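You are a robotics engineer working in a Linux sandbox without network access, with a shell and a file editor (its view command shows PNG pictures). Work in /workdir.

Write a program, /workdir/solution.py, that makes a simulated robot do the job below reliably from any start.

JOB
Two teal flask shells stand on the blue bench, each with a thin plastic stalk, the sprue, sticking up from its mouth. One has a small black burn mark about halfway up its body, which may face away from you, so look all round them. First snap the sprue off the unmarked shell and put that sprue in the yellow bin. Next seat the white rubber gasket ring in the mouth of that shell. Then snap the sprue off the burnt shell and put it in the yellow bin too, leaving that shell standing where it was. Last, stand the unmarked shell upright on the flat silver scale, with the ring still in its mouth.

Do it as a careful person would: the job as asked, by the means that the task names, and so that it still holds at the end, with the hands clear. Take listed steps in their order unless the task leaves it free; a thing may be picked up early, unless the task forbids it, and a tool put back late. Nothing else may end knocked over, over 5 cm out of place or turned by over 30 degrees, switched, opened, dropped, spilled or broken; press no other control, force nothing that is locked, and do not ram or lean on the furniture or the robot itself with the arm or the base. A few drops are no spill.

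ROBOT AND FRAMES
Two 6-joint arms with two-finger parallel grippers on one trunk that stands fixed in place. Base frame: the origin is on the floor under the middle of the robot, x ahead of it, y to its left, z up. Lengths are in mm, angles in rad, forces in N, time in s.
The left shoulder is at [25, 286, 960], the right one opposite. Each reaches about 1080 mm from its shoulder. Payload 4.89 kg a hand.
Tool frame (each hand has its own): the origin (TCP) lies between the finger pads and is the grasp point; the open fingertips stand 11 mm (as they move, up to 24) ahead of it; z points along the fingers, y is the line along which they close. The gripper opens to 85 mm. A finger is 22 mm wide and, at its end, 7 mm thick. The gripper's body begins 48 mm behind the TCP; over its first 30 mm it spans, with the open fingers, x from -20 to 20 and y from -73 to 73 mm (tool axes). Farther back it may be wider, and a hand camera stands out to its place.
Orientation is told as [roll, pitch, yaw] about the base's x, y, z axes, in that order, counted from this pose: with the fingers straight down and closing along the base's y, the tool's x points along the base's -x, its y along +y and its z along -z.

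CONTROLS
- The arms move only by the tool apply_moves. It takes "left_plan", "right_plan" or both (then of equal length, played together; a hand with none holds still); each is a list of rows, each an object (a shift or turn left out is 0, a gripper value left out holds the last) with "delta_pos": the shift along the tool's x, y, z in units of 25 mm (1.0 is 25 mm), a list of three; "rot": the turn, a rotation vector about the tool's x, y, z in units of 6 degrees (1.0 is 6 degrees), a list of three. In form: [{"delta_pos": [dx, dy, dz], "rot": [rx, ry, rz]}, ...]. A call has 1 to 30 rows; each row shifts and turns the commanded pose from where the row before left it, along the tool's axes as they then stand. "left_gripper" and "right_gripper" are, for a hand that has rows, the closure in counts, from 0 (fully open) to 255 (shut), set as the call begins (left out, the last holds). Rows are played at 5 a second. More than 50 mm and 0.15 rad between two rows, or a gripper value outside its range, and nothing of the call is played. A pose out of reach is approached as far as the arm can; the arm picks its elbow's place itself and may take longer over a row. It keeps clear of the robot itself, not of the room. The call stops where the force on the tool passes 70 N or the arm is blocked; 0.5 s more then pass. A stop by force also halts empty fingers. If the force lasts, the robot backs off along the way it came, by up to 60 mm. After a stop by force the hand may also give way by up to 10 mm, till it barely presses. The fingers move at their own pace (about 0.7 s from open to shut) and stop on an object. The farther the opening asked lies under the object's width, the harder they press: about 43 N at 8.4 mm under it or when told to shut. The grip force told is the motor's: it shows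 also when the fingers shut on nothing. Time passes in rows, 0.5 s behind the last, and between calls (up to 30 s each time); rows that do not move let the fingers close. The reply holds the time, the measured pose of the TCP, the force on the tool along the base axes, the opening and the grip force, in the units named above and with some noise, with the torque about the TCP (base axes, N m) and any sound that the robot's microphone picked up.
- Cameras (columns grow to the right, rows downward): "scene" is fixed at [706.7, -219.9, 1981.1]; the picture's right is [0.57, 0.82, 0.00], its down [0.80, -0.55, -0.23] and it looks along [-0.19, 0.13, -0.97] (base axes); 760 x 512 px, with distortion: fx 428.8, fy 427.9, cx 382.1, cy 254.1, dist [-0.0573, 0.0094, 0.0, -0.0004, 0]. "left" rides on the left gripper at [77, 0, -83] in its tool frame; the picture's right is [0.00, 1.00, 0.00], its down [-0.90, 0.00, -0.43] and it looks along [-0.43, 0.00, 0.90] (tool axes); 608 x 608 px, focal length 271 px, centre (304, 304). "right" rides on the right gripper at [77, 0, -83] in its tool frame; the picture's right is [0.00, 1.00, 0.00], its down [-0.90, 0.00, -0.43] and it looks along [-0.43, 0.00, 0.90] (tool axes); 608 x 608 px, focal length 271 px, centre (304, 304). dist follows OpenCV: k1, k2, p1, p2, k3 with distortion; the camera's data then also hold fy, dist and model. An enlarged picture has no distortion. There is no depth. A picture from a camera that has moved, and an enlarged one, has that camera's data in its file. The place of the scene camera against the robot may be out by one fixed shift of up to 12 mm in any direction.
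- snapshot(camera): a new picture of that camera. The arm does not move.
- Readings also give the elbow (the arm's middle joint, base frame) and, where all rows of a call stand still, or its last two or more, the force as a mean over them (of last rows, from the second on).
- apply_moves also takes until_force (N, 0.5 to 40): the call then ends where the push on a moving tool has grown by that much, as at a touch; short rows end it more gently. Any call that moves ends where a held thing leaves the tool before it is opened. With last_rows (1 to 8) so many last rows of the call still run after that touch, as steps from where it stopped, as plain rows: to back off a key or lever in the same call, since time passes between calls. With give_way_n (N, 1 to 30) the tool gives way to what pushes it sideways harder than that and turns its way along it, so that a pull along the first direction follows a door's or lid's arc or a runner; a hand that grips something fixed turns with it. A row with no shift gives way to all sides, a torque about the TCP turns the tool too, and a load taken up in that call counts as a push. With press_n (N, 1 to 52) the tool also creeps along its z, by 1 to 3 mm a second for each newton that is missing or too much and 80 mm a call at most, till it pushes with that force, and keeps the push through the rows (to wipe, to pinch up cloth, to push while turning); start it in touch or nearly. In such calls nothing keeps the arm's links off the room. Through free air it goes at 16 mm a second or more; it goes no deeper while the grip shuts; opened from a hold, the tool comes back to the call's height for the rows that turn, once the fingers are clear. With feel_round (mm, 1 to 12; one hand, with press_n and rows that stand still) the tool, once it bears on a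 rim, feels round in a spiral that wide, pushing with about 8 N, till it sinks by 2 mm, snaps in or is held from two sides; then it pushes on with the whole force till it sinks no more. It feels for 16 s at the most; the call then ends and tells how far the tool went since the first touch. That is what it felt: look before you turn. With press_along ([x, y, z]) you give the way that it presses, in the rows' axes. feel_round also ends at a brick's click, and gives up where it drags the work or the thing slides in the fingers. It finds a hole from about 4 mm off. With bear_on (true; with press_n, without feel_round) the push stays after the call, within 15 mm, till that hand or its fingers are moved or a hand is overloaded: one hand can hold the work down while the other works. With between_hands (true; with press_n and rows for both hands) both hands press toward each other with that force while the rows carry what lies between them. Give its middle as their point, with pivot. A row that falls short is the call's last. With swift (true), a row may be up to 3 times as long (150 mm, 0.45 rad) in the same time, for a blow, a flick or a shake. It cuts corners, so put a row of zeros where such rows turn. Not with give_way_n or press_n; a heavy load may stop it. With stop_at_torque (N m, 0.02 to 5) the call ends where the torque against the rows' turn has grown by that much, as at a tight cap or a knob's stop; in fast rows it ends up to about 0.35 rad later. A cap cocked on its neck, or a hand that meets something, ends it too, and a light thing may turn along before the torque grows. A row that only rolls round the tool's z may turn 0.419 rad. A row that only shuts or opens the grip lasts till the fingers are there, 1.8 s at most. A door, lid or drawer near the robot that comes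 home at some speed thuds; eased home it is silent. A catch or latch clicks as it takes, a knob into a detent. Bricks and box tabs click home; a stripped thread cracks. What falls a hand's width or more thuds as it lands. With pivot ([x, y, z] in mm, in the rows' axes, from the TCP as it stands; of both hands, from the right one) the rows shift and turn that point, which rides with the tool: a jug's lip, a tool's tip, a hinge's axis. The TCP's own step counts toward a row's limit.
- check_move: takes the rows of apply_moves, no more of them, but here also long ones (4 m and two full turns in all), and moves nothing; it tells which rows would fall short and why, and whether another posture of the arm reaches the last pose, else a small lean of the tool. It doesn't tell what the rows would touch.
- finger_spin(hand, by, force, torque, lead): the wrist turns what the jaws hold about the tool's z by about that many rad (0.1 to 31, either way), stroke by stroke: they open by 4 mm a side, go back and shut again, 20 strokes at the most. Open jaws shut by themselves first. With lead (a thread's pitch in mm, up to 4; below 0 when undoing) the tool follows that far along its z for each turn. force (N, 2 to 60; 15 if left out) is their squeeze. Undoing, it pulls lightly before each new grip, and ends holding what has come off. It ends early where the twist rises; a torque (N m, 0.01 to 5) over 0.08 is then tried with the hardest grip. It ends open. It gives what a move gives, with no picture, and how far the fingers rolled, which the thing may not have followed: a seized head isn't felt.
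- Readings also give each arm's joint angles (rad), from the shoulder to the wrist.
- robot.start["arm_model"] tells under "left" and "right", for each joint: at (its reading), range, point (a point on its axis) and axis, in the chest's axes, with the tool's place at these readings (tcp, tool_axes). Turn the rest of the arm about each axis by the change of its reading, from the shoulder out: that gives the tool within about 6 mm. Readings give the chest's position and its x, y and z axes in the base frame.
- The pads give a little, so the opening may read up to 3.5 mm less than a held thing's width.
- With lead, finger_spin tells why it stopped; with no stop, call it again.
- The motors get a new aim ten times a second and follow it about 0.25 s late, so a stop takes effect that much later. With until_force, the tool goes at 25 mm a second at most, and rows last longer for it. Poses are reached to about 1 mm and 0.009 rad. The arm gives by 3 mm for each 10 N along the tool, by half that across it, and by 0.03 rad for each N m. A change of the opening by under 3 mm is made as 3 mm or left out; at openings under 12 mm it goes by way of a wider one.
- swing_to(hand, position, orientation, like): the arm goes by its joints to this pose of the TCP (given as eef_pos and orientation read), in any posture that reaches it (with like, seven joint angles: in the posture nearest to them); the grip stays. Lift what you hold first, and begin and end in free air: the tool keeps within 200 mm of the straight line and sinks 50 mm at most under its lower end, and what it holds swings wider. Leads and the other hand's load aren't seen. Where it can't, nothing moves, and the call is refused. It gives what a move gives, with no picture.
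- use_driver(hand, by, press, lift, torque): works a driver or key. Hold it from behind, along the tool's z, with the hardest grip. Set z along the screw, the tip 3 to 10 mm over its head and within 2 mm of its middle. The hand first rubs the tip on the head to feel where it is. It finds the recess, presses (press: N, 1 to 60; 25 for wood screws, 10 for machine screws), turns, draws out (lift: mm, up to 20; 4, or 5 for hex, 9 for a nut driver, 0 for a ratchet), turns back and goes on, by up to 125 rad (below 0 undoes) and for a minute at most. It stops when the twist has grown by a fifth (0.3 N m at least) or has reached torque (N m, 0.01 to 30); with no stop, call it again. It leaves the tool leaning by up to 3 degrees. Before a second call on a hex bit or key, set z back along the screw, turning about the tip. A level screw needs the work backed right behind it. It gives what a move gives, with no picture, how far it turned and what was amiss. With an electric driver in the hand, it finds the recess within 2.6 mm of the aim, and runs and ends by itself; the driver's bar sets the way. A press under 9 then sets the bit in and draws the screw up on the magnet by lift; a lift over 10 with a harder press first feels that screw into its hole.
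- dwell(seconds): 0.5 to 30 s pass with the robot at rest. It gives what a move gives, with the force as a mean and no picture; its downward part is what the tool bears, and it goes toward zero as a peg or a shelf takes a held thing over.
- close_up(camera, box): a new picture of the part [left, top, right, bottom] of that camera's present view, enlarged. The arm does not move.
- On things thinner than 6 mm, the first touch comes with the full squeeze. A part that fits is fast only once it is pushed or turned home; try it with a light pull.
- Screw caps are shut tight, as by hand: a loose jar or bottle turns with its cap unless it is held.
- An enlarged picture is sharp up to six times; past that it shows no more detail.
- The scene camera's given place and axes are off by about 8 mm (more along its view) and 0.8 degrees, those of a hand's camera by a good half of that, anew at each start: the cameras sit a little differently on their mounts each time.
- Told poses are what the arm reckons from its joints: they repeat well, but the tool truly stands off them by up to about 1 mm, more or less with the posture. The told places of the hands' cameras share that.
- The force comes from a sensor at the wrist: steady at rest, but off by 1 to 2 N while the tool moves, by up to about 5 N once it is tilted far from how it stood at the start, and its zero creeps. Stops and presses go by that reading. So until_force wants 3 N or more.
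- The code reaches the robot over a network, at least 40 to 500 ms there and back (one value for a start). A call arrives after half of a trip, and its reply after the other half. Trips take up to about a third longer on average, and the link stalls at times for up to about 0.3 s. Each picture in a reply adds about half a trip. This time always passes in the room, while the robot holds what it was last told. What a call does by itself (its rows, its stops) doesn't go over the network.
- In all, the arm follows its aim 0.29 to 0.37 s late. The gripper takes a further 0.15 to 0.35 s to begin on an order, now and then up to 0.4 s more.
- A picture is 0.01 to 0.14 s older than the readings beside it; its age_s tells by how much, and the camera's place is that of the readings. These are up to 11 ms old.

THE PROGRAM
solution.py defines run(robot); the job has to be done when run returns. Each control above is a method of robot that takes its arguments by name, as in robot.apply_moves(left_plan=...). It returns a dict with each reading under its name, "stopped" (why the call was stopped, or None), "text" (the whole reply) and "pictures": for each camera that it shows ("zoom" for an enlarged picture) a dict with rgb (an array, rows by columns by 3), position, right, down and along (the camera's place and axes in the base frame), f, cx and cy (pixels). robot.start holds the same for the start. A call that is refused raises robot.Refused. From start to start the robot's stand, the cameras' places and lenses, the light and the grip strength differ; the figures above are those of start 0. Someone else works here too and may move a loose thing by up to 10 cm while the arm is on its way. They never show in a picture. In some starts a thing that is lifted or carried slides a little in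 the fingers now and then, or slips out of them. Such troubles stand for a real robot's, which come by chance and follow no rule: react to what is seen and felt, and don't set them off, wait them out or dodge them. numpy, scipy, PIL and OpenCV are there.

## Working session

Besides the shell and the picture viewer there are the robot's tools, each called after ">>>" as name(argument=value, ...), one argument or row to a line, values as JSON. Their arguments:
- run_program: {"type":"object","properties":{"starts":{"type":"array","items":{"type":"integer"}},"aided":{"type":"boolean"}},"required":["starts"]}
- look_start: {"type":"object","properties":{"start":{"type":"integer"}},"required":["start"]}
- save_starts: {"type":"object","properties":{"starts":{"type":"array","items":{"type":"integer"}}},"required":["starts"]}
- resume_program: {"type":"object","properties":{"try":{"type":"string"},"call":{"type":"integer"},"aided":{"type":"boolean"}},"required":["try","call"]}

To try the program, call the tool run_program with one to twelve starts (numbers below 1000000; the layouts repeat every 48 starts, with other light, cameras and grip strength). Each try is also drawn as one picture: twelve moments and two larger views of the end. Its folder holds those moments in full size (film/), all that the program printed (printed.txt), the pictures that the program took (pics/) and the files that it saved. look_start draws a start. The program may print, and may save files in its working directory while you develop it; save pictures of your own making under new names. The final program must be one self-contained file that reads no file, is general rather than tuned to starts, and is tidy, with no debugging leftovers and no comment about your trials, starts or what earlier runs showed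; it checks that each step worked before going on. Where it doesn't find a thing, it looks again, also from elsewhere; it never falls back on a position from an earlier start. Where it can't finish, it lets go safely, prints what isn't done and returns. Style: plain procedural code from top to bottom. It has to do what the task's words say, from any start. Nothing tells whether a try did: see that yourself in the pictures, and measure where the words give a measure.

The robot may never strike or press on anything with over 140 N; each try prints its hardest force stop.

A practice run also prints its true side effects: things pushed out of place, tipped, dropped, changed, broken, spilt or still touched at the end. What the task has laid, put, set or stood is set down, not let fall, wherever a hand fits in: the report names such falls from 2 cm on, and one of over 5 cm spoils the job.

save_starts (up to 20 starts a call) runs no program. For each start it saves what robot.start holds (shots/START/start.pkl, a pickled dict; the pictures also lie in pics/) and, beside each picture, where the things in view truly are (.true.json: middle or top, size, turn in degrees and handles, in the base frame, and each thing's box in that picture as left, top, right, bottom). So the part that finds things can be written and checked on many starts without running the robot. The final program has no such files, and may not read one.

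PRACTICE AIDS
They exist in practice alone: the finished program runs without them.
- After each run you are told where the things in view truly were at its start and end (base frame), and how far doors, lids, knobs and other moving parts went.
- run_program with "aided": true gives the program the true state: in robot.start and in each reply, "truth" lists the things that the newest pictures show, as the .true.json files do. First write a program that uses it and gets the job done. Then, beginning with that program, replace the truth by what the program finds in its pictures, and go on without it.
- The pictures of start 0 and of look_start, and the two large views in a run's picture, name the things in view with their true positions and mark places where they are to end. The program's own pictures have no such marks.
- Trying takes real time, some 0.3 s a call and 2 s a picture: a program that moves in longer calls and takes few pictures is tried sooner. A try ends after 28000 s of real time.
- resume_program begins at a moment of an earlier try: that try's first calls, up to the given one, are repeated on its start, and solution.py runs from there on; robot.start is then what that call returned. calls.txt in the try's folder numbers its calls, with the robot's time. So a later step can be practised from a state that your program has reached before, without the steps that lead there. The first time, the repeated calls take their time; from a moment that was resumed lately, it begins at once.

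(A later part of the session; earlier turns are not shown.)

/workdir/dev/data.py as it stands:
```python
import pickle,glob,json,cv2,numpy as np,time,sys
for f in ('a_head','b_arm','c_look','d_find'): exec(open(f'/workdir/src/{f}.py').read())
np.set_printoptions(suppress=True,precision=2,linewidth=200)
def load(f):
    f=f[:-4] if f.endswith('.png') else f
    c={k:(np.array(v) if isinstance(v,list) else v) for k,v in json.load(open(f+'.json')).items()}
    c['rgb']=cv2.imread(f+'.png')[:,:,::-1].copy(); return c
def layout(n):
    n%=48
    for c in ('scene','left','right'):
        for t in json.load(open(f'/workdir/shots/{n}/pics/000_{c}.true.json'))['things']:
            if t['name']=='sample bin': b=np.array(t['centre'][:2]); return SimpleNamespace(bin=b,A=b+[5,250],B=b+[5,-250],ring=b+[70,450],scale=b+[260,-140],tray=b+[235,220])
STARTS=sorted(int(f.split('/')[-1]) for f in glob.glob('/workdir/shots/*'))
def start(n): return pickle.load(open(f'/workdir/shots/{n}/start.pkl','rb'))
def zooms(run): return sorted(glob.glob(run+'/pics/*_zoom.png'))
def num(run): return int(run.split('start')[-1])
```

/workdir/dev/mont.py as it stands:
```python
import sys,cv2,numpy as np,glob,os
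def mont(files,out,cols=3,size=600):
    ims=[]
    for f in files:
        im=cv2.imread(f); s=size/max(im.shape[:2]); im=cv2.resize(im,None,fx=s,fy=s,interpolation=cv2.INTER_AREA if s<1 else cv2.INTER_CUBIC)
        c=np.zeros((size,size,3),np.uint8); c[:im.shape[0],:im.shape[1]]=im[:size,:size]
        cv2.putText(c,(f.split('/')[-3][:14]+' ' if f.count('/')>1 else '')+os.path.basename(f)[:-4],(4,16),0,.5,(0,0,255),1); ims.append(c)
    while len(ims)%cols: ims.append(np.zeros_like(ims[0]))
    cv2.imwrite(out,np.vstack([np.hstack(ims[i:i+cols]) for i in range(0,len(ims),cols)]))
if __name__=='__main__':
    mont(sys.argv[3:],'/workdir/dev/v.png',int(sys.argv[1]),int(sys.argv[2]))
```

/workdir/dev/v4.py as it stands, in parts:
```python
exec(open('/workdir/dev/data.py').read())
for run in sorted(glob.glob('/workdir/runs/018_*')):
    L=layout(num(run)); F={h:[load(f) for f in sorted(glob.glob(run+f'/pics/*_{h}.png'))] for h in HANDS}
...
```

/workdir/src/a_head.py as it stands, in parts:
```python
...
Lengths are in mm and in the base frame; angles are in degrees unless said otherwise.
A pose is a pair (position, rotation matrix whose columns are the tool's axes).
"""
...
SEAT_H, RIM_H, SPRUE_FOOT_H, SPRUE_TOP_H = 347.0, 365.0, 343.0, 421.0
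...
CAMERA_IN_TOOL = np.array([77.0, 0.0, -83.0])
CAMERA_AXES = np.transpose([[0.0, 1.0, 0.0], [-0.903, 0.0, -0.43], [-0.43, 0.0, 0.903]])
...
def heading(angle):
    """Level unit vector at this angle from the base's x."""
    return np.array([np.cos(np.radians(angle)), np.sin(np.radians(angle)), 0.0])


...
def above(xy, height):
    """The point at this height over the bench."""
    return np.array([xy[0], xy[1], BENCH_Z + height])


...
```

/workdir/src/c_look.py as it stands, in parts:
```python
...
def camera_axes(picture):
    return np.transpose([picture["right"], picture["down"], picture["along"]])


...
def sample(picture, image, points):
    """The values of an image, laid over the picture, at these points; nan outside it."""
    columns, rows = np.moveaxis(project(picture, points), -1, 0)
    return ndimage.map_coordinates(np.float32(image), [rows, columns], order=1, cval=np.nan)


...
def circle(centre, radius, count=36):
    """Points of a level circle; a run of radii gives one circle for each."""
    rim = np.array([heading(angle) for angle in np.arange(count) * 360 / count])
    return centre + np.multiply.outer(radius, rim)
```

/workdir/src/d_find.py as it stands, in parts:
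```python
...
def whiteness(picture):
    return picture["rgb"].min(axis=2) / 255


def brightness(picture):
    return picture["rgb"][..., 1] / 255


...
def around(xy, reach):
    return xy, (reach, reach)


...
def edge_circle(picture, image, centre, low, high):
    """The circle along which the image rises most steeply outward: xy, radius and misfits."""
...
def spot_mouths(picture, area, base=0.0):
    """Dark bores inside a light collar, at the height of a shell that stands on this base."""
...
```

View /workdir/dev/v.png

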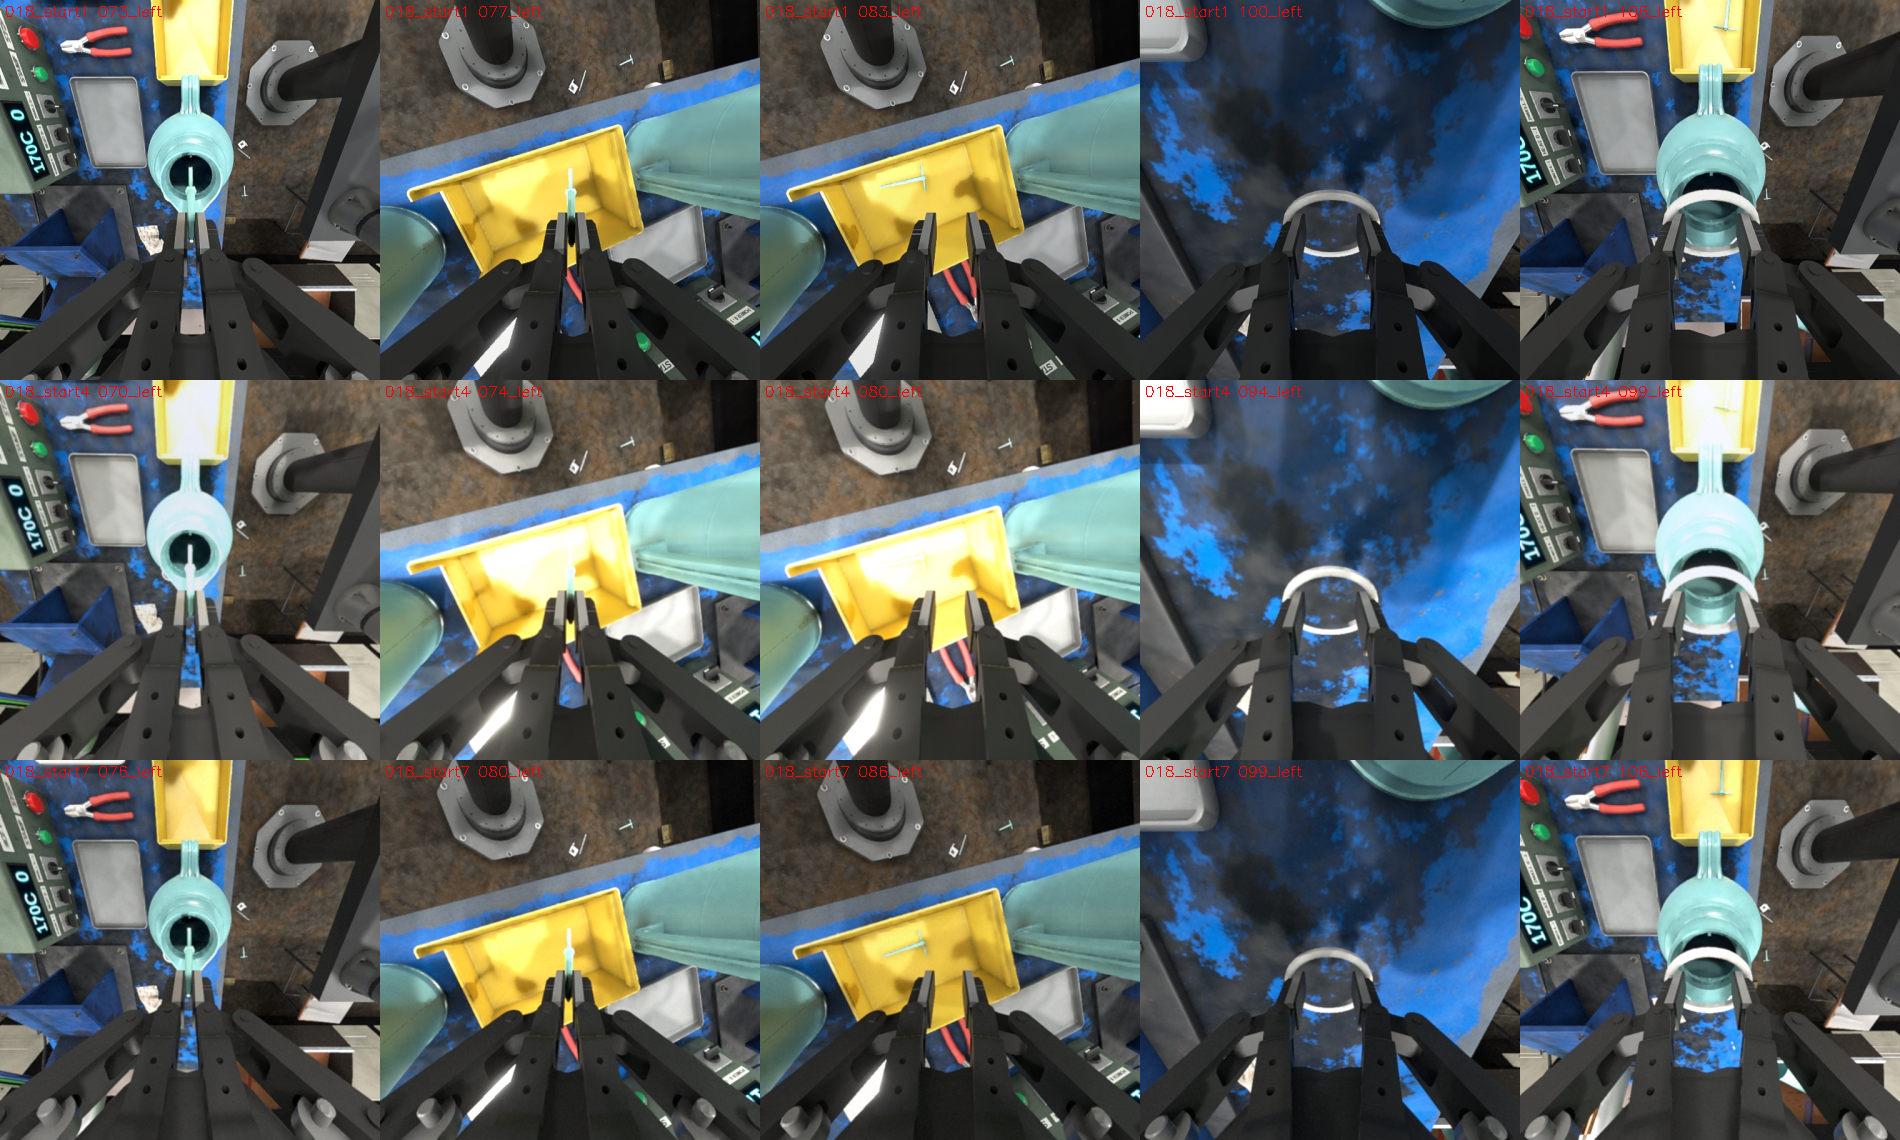

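```bash
cd /workdir && cat > dev/v5.py <<'EOF'
exec(open('/workdir/dev/data.py').read())
def axes_to_tool(p): return camera_axes(p)@CAMERA_AXES.T
def rep(tag,p,S,base=0):
    c=spot_mouths(p,around(S,30),base)
    if not c: print(tag,'no mouth'); return
    seat=above(c[0].xy,base+SEAT_H)
    xy,r,res=edge_circle(p,brightness(p),seat,20,31)
    red=p['rgb'][...,0]/(p['rgb'][...,1]+1.0)
    xo,ro,reso=edge_circle(p,-red,above(xy,base+SEAT_H+7),26,36)
    prof=np.nanmedian(sample(p,red,circle(above(xy,base+SEAT_H+7),np.arange(25,36,1.))),axis=1)
    print(tag,round(c[0].score,2),xy-S,'rin',round(r,2),np.percentile(res,[5,95]),'rout',round(ro,2),xo-xy,np.percentile(reso,[5,95]),prof)
for run in sorted(glob.glob('/workdir/runs/018_*')):
    L=layout(num(run)); Z=[load(f) for f in zooms(run)]
    rep('empty ',Z[1],L.A); rep('seated',Z[14],L.A)
    F=[load(f) for f in sorted(glob.glob(run+'/pics/*_left.png'))]
    p=F[11]; R=axes_to_tool(p); tcp=p['position']-R@CAMERA_IN_TOOL
    arc=np.array([[heading(a)*r+[0,0,18] for a in range(-35,36,5)] for r in range(16,44,2)])@R.T+tcp
    print('   arc',np.nanmean(sample(p,whiteness(p),arc),axis=1))
A=np.array([585,150.])
for f in ('013_start0/pics/082_zoom','014_start0/pics/132_zoom'): rep(f[:3],load('/workdir/runs/'+f),A)
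for f in ('160_right','164_right','166_right','168_right'):
    p=load('/workdir/runs/016_start0/pics/'+f); print(p['position']); rep(f,p,np.array([840,-240.]),18)
EOF
python3 dev/v5.py; python3 dev/mont.py 4 450 runs/013_start0/pics/082_zoom.png runs/014_start0/pics/132_zoom.png runs/016_start0/pics/16[048]_right.png runs/018_start{1,4,7}/pics/$(echo '*')_right.png >/dev/null; python3 dev/mont.py 4 450 runs/013_start0/pics/082_zoom.png runs/014_start0/pics/132_zoom.png runs/016_start0/pics/16[48]_right.png $(for s in 1 4; do ls runs/018_start$s/pics/*_right.png | tail -2; done)
```

```text
empty  0.55 [-0.46 -0.17] rin 27.48 [-0.12  0.15] rout 30.39 [-0.   -0.13] [-2.44  1.58] [0.31 0.16 0.66 0.66 0.66 0.66 0.64 0.66 0.66 0.66 0.66]
seated 0.79 [-0.91  0.  ] rin 26.26 [-0.32  0.24] rout 31.39 [-0.03 -0.1 ] [-0.39  0.22] [0.67 0.96 1.   1.   0.99 0.99 0.92 0.71 0.7  0.69 0.69]
   arc [0.18 0.16 0.15 0.32 0.58 0.63 0.58 0.39 0.18 0.17 0.15 0.14 0.12 0.11]
empty  0.5 [-5.71  1.72] rin 26.09 [-0.16  0.28] rout 28.64 [ 0.2  -0.19] [-1.93  3.1 ] [0.3  0.67 0.67 0.67 0.64 0.66 0.67 0.67 0.67 0.67 0.66]
seated 0.63 [-5.63  1.58] rin 24.72 [-0.08  0.09] rout 29.56 [ 0.13 -0.22] [-0.37  0.24] [0.99 1.   0.99 0.99 0.95 0.75 0.69 0.69 0.69 0.69 0.68]
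   arc [0.24 0.25 0.24 0.21 0.2  0.43 0.61 0.78 0.61 0.4  0.21 0.18 0.17 0.15]
empty  0.55 [ 4.07 -1.91] rin 26.81 [-0.29  0.25] rout 29.46 [-0.11 -0.22] [-3.16  2.02] [0.32 0.64 0.67 0.67 0.67 0.65 0.68 0.67 0.67 0.67 0.68]
seated 0.76 [ 2.56 -2.29] rin 25.32 [-0.12  0.1 ] rout 30.48 [ 0.16 -0.11] [-0.23  0.2 ] [1.   1.   1.   1.   1.   0.97 0.75 0.7  0.7  0.7  0.7 ]
   arc [0.32 0.32 0.32 0.31 0.29 0.53 0.68 0.75 0.66 0.44 0.28 0.24 0.23 0.22]
empty  0.54 [-1.09 -1.71] rin 27.08 [-0.12  0.17] rout 29.44 [ 0.45 -2.04] [-2.03  3.02] [0.29 0.5  0.68 0.67 0.67 0.67 0.69 0.68 0.68 0.68 0.68]
seated 0.8 [-0.84 -1.72] rin 26.03 [-0.09  0.11] rout 31.03 [0.01 0.04] [-0.49  0.14] [0.96 0.99 1.   1.   1.   0.99 0.88 0.72 0.71 0.71 0.71]
   arc [0.31 0.31 0.28 0.26 0.31 0.82 0.94 0.96 0.76 0.27 0.25 0.24 0.22 0.2 ]
empty  0.48 [2.75 3.47] rin 26.76 [-0.18  0.22] rout 29.43 [-0.04 -0.25] [-2.71  2.28] [0.32 0.66 0.67 0.67 0.67 0.65 0.67 0.67 0.67 0.67 0.67]
seated 0.68 [2.52 3.35] rin 25.46 [-0.24  0.18] rout 30.48 [ 0.13 -0.11] [-0.34  0.19] [0.97 1.   1.   1.   1.   0.95 0.74 0.7  0.7  0.7  0.69]
   arc [0.23 0.2  0.19 0.39 0.61 0.65 0.62 0.31 0.19 0.18 0.17 0.16 0.15 0.13]
empty  0.55 [1.14 3.22] rin 26.21 [-0.09  0.17] rout 28.84 [-0.03 -0.25] [-1.77  4.6 ] [0.17 0.67 0.67 0.67 0.66 0.68 0.67 0.67 0.67 0.67 0.66]
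seated 0.7 [1.6  3.05] rin 25.14 [-0.22  0.21] rout 29.99 [ 0.02 -0.15] [-0.45  0.21] [0.99 1.   1.   1.   0.99 0.85 0.7  0.7  0.69 0.69 0.69]
   arc [0.26 0.24 0.21 0.21 0.38 0.67 0.72 0.59 0.29 0.21 0.2  0.19 0.17 0.15]
013 0.61 [5.38 4.82] rin 26.65 [-0.73  0.25] rout 31.84 [-0.39  0.11] [-0.23  0.26] [0.77 1.02 1.   1.   1.   1.   1.   0.86 0.82 0.8  0.78]
014 0.36 [2.12 8.15] rin 26.02 [-2.81  4.18] rout 29.28 [ 0.39 -0.9 ] [-2.25  4.81] [0.71 0.73 0.72 0.71 0.69 0.8  0.79 0.78 0.79 0.78 0.77]
[ 869.1 -223.4 1226.5]
160_right no mouth
[ 869.9 -222.  1200.2]
164_right 0.29 [-3.86 -3.38] rin 26.31 [-0.27  3.79] rout 31.67 [0.25 0.03] [-0.38  0.38] [0.98 0.99 1.   1.   1.   0.99 0.96 0.79 0.71 0.7  0.7 ]
[ 869.9 -222.  1200.3]
166_right 0.28 [-4.33 -4.42] rin 26.28 [-0.32  3.68] rout 31.82 [0.35 0.13] [-0.28  0.34] [0.97 0.99 1.   1.   1.   1.   0.96 0.81 0.73 0.7  0.7 ]
[ 869.3 -222.9 1280.6]
168_right 0.32 [-4.05 -4.81] rin 25.65 [-0.48  0.43] rout 31.55 [0.56 0.34] [-0.35  0.28] [0.99 1.   1.   1.   1.   0.99 0.92 0.8  0.73 0.71 0.71]
```

View /workdir/dev/v.png

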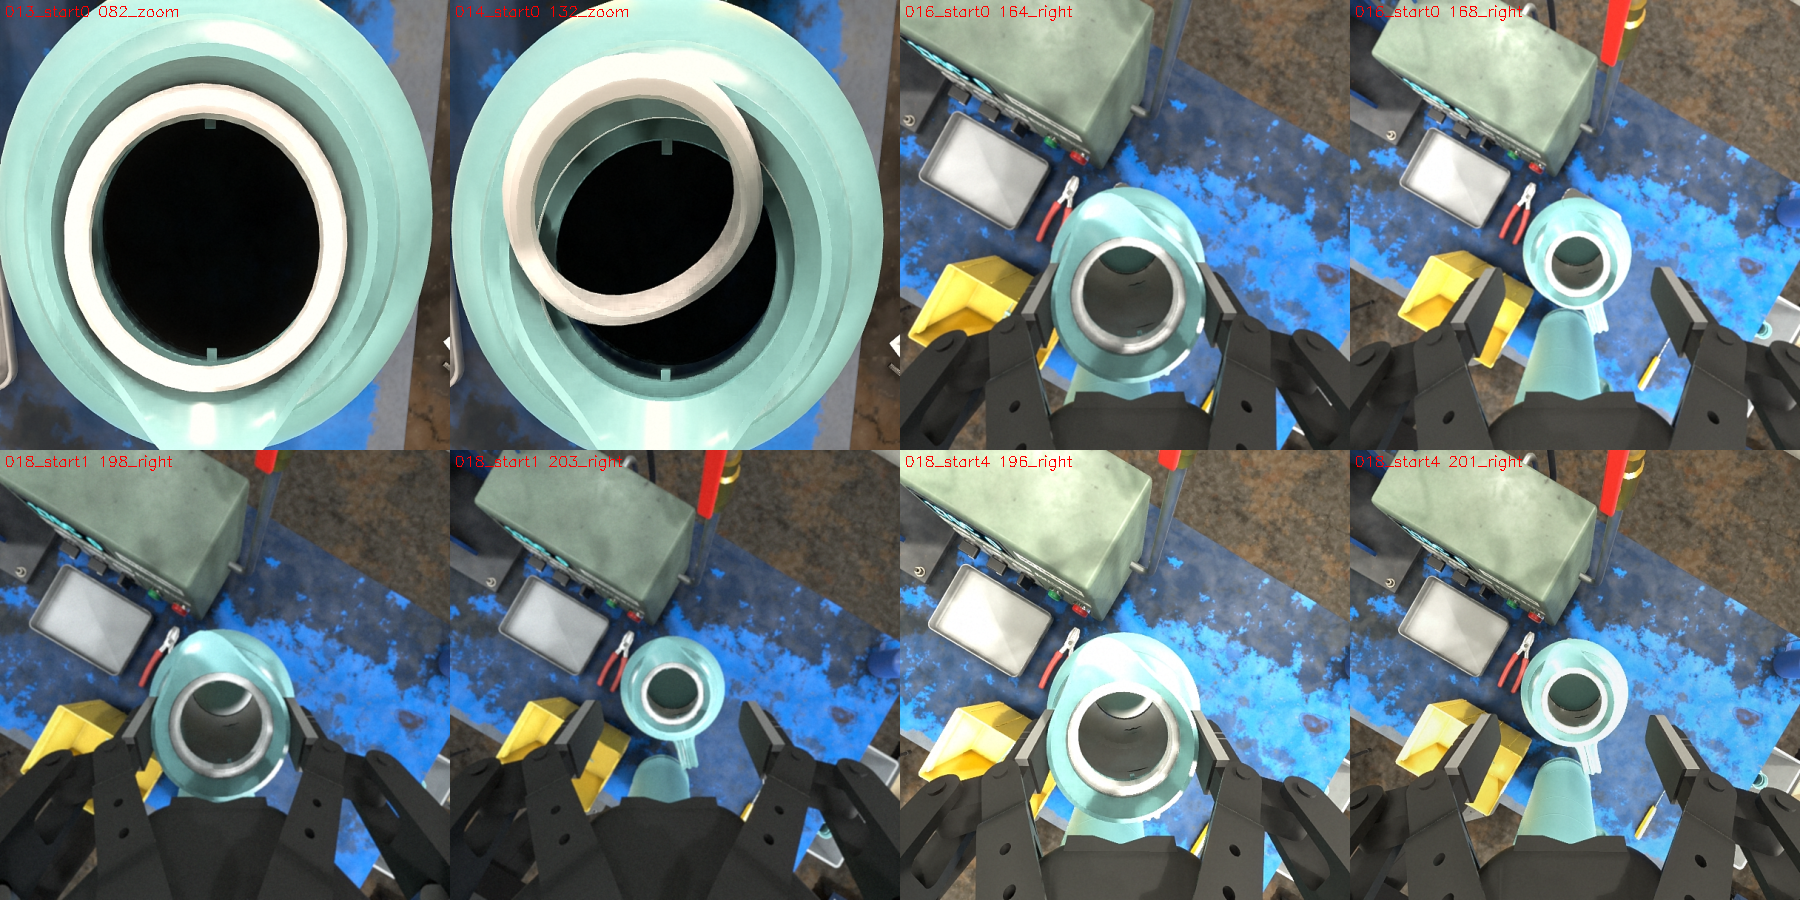

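```bash
cd /workdir && ls runs/018_start4; head -c 600 runs/018_start4/calls.txt; grep -rhoiE "stopped[^\n]{0,120}|'[^']*(left the|leaves|slipp|no longer)[^']*'" runs/*/printed.txt runs/*/calls.txt | sed 's/[0-9.]\+/N/g' | cut -c1-140 | sort | uniq -c | sort -rn | head -20; grep -rhoE "\['[^]]*\]" runs/*/printed.txt | sed 's/[0-9.]\+/N/g' | sort | uniq -c | sort -rn | head -20
```

```text
calls.txt
film
film.png
log.txt
pics
printed.txt
solution.py
1 0.2 s snapshot
2 3.1 s apply_moves
3 6.5 s apply_moves
4 6.7 s snapshot
5 7.1 s close_up
6 14.2 s apply_moves
7 15.8 s apply_moves
8 16.0 s snapshot
9 16.4 s close_up
10 23.5 s apply_moves
11 23.7 s close_up
12 27.2 s apply_moves
13 27.5 s close_up
14 31.0 s apply_moves
15 31.2 s close_up
16 34.8 s apply_moves
17 35.0 s close_up
18 37.1 s apply_moves
19 37.4 s snapshot
20 43.3 s apply_moves
21 46.7 s apply_moves
22 46.9 s snapshot
23 47.3 s close_up
24 54.4 s apply_moves
25 56.0 s apply_moves
26 56.2 s snapshot
27 56.6 s close_up
28 63.8 s apply_moves
29 64.0 s close_up
30 67.5 s apply_moves     10 stopped i
      1 stopped', 'text', 'take
      1 stopped', 'text', 't', 'left_eef_pos', 'left_orie
      4 ['stopped in row N (left hand): the force on the tool changed']
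      3 ['heard: pop']
      2 ['stopped in row N (left hand): the force on the tool changed ']
      1 ['the right forearm leant on something, up to N N']
      1 ['stopped', 'text', 'taken', 'truth', 'pictures']
      1 ['stopped', 'text', 't', 'left_eef_pos', 'left_orientation', 'left_ft_force', 'left_wrist_torque', 'left_gripper_width', 'left_grip_force', 'left_joint angles', 'left_elbow', 'right_eef_pos', 'right_orientation', 'right_ft_force', 'right_wrist_torque', 'right_gripper_width', 'right_grip_force', 'right_joint angles', 'right_elbow', "left joints allow a turn about the tool's z of", 'chest position', 'chest axes', 'truth', 'pictures']
      1 ['heard: pop, thud']
```

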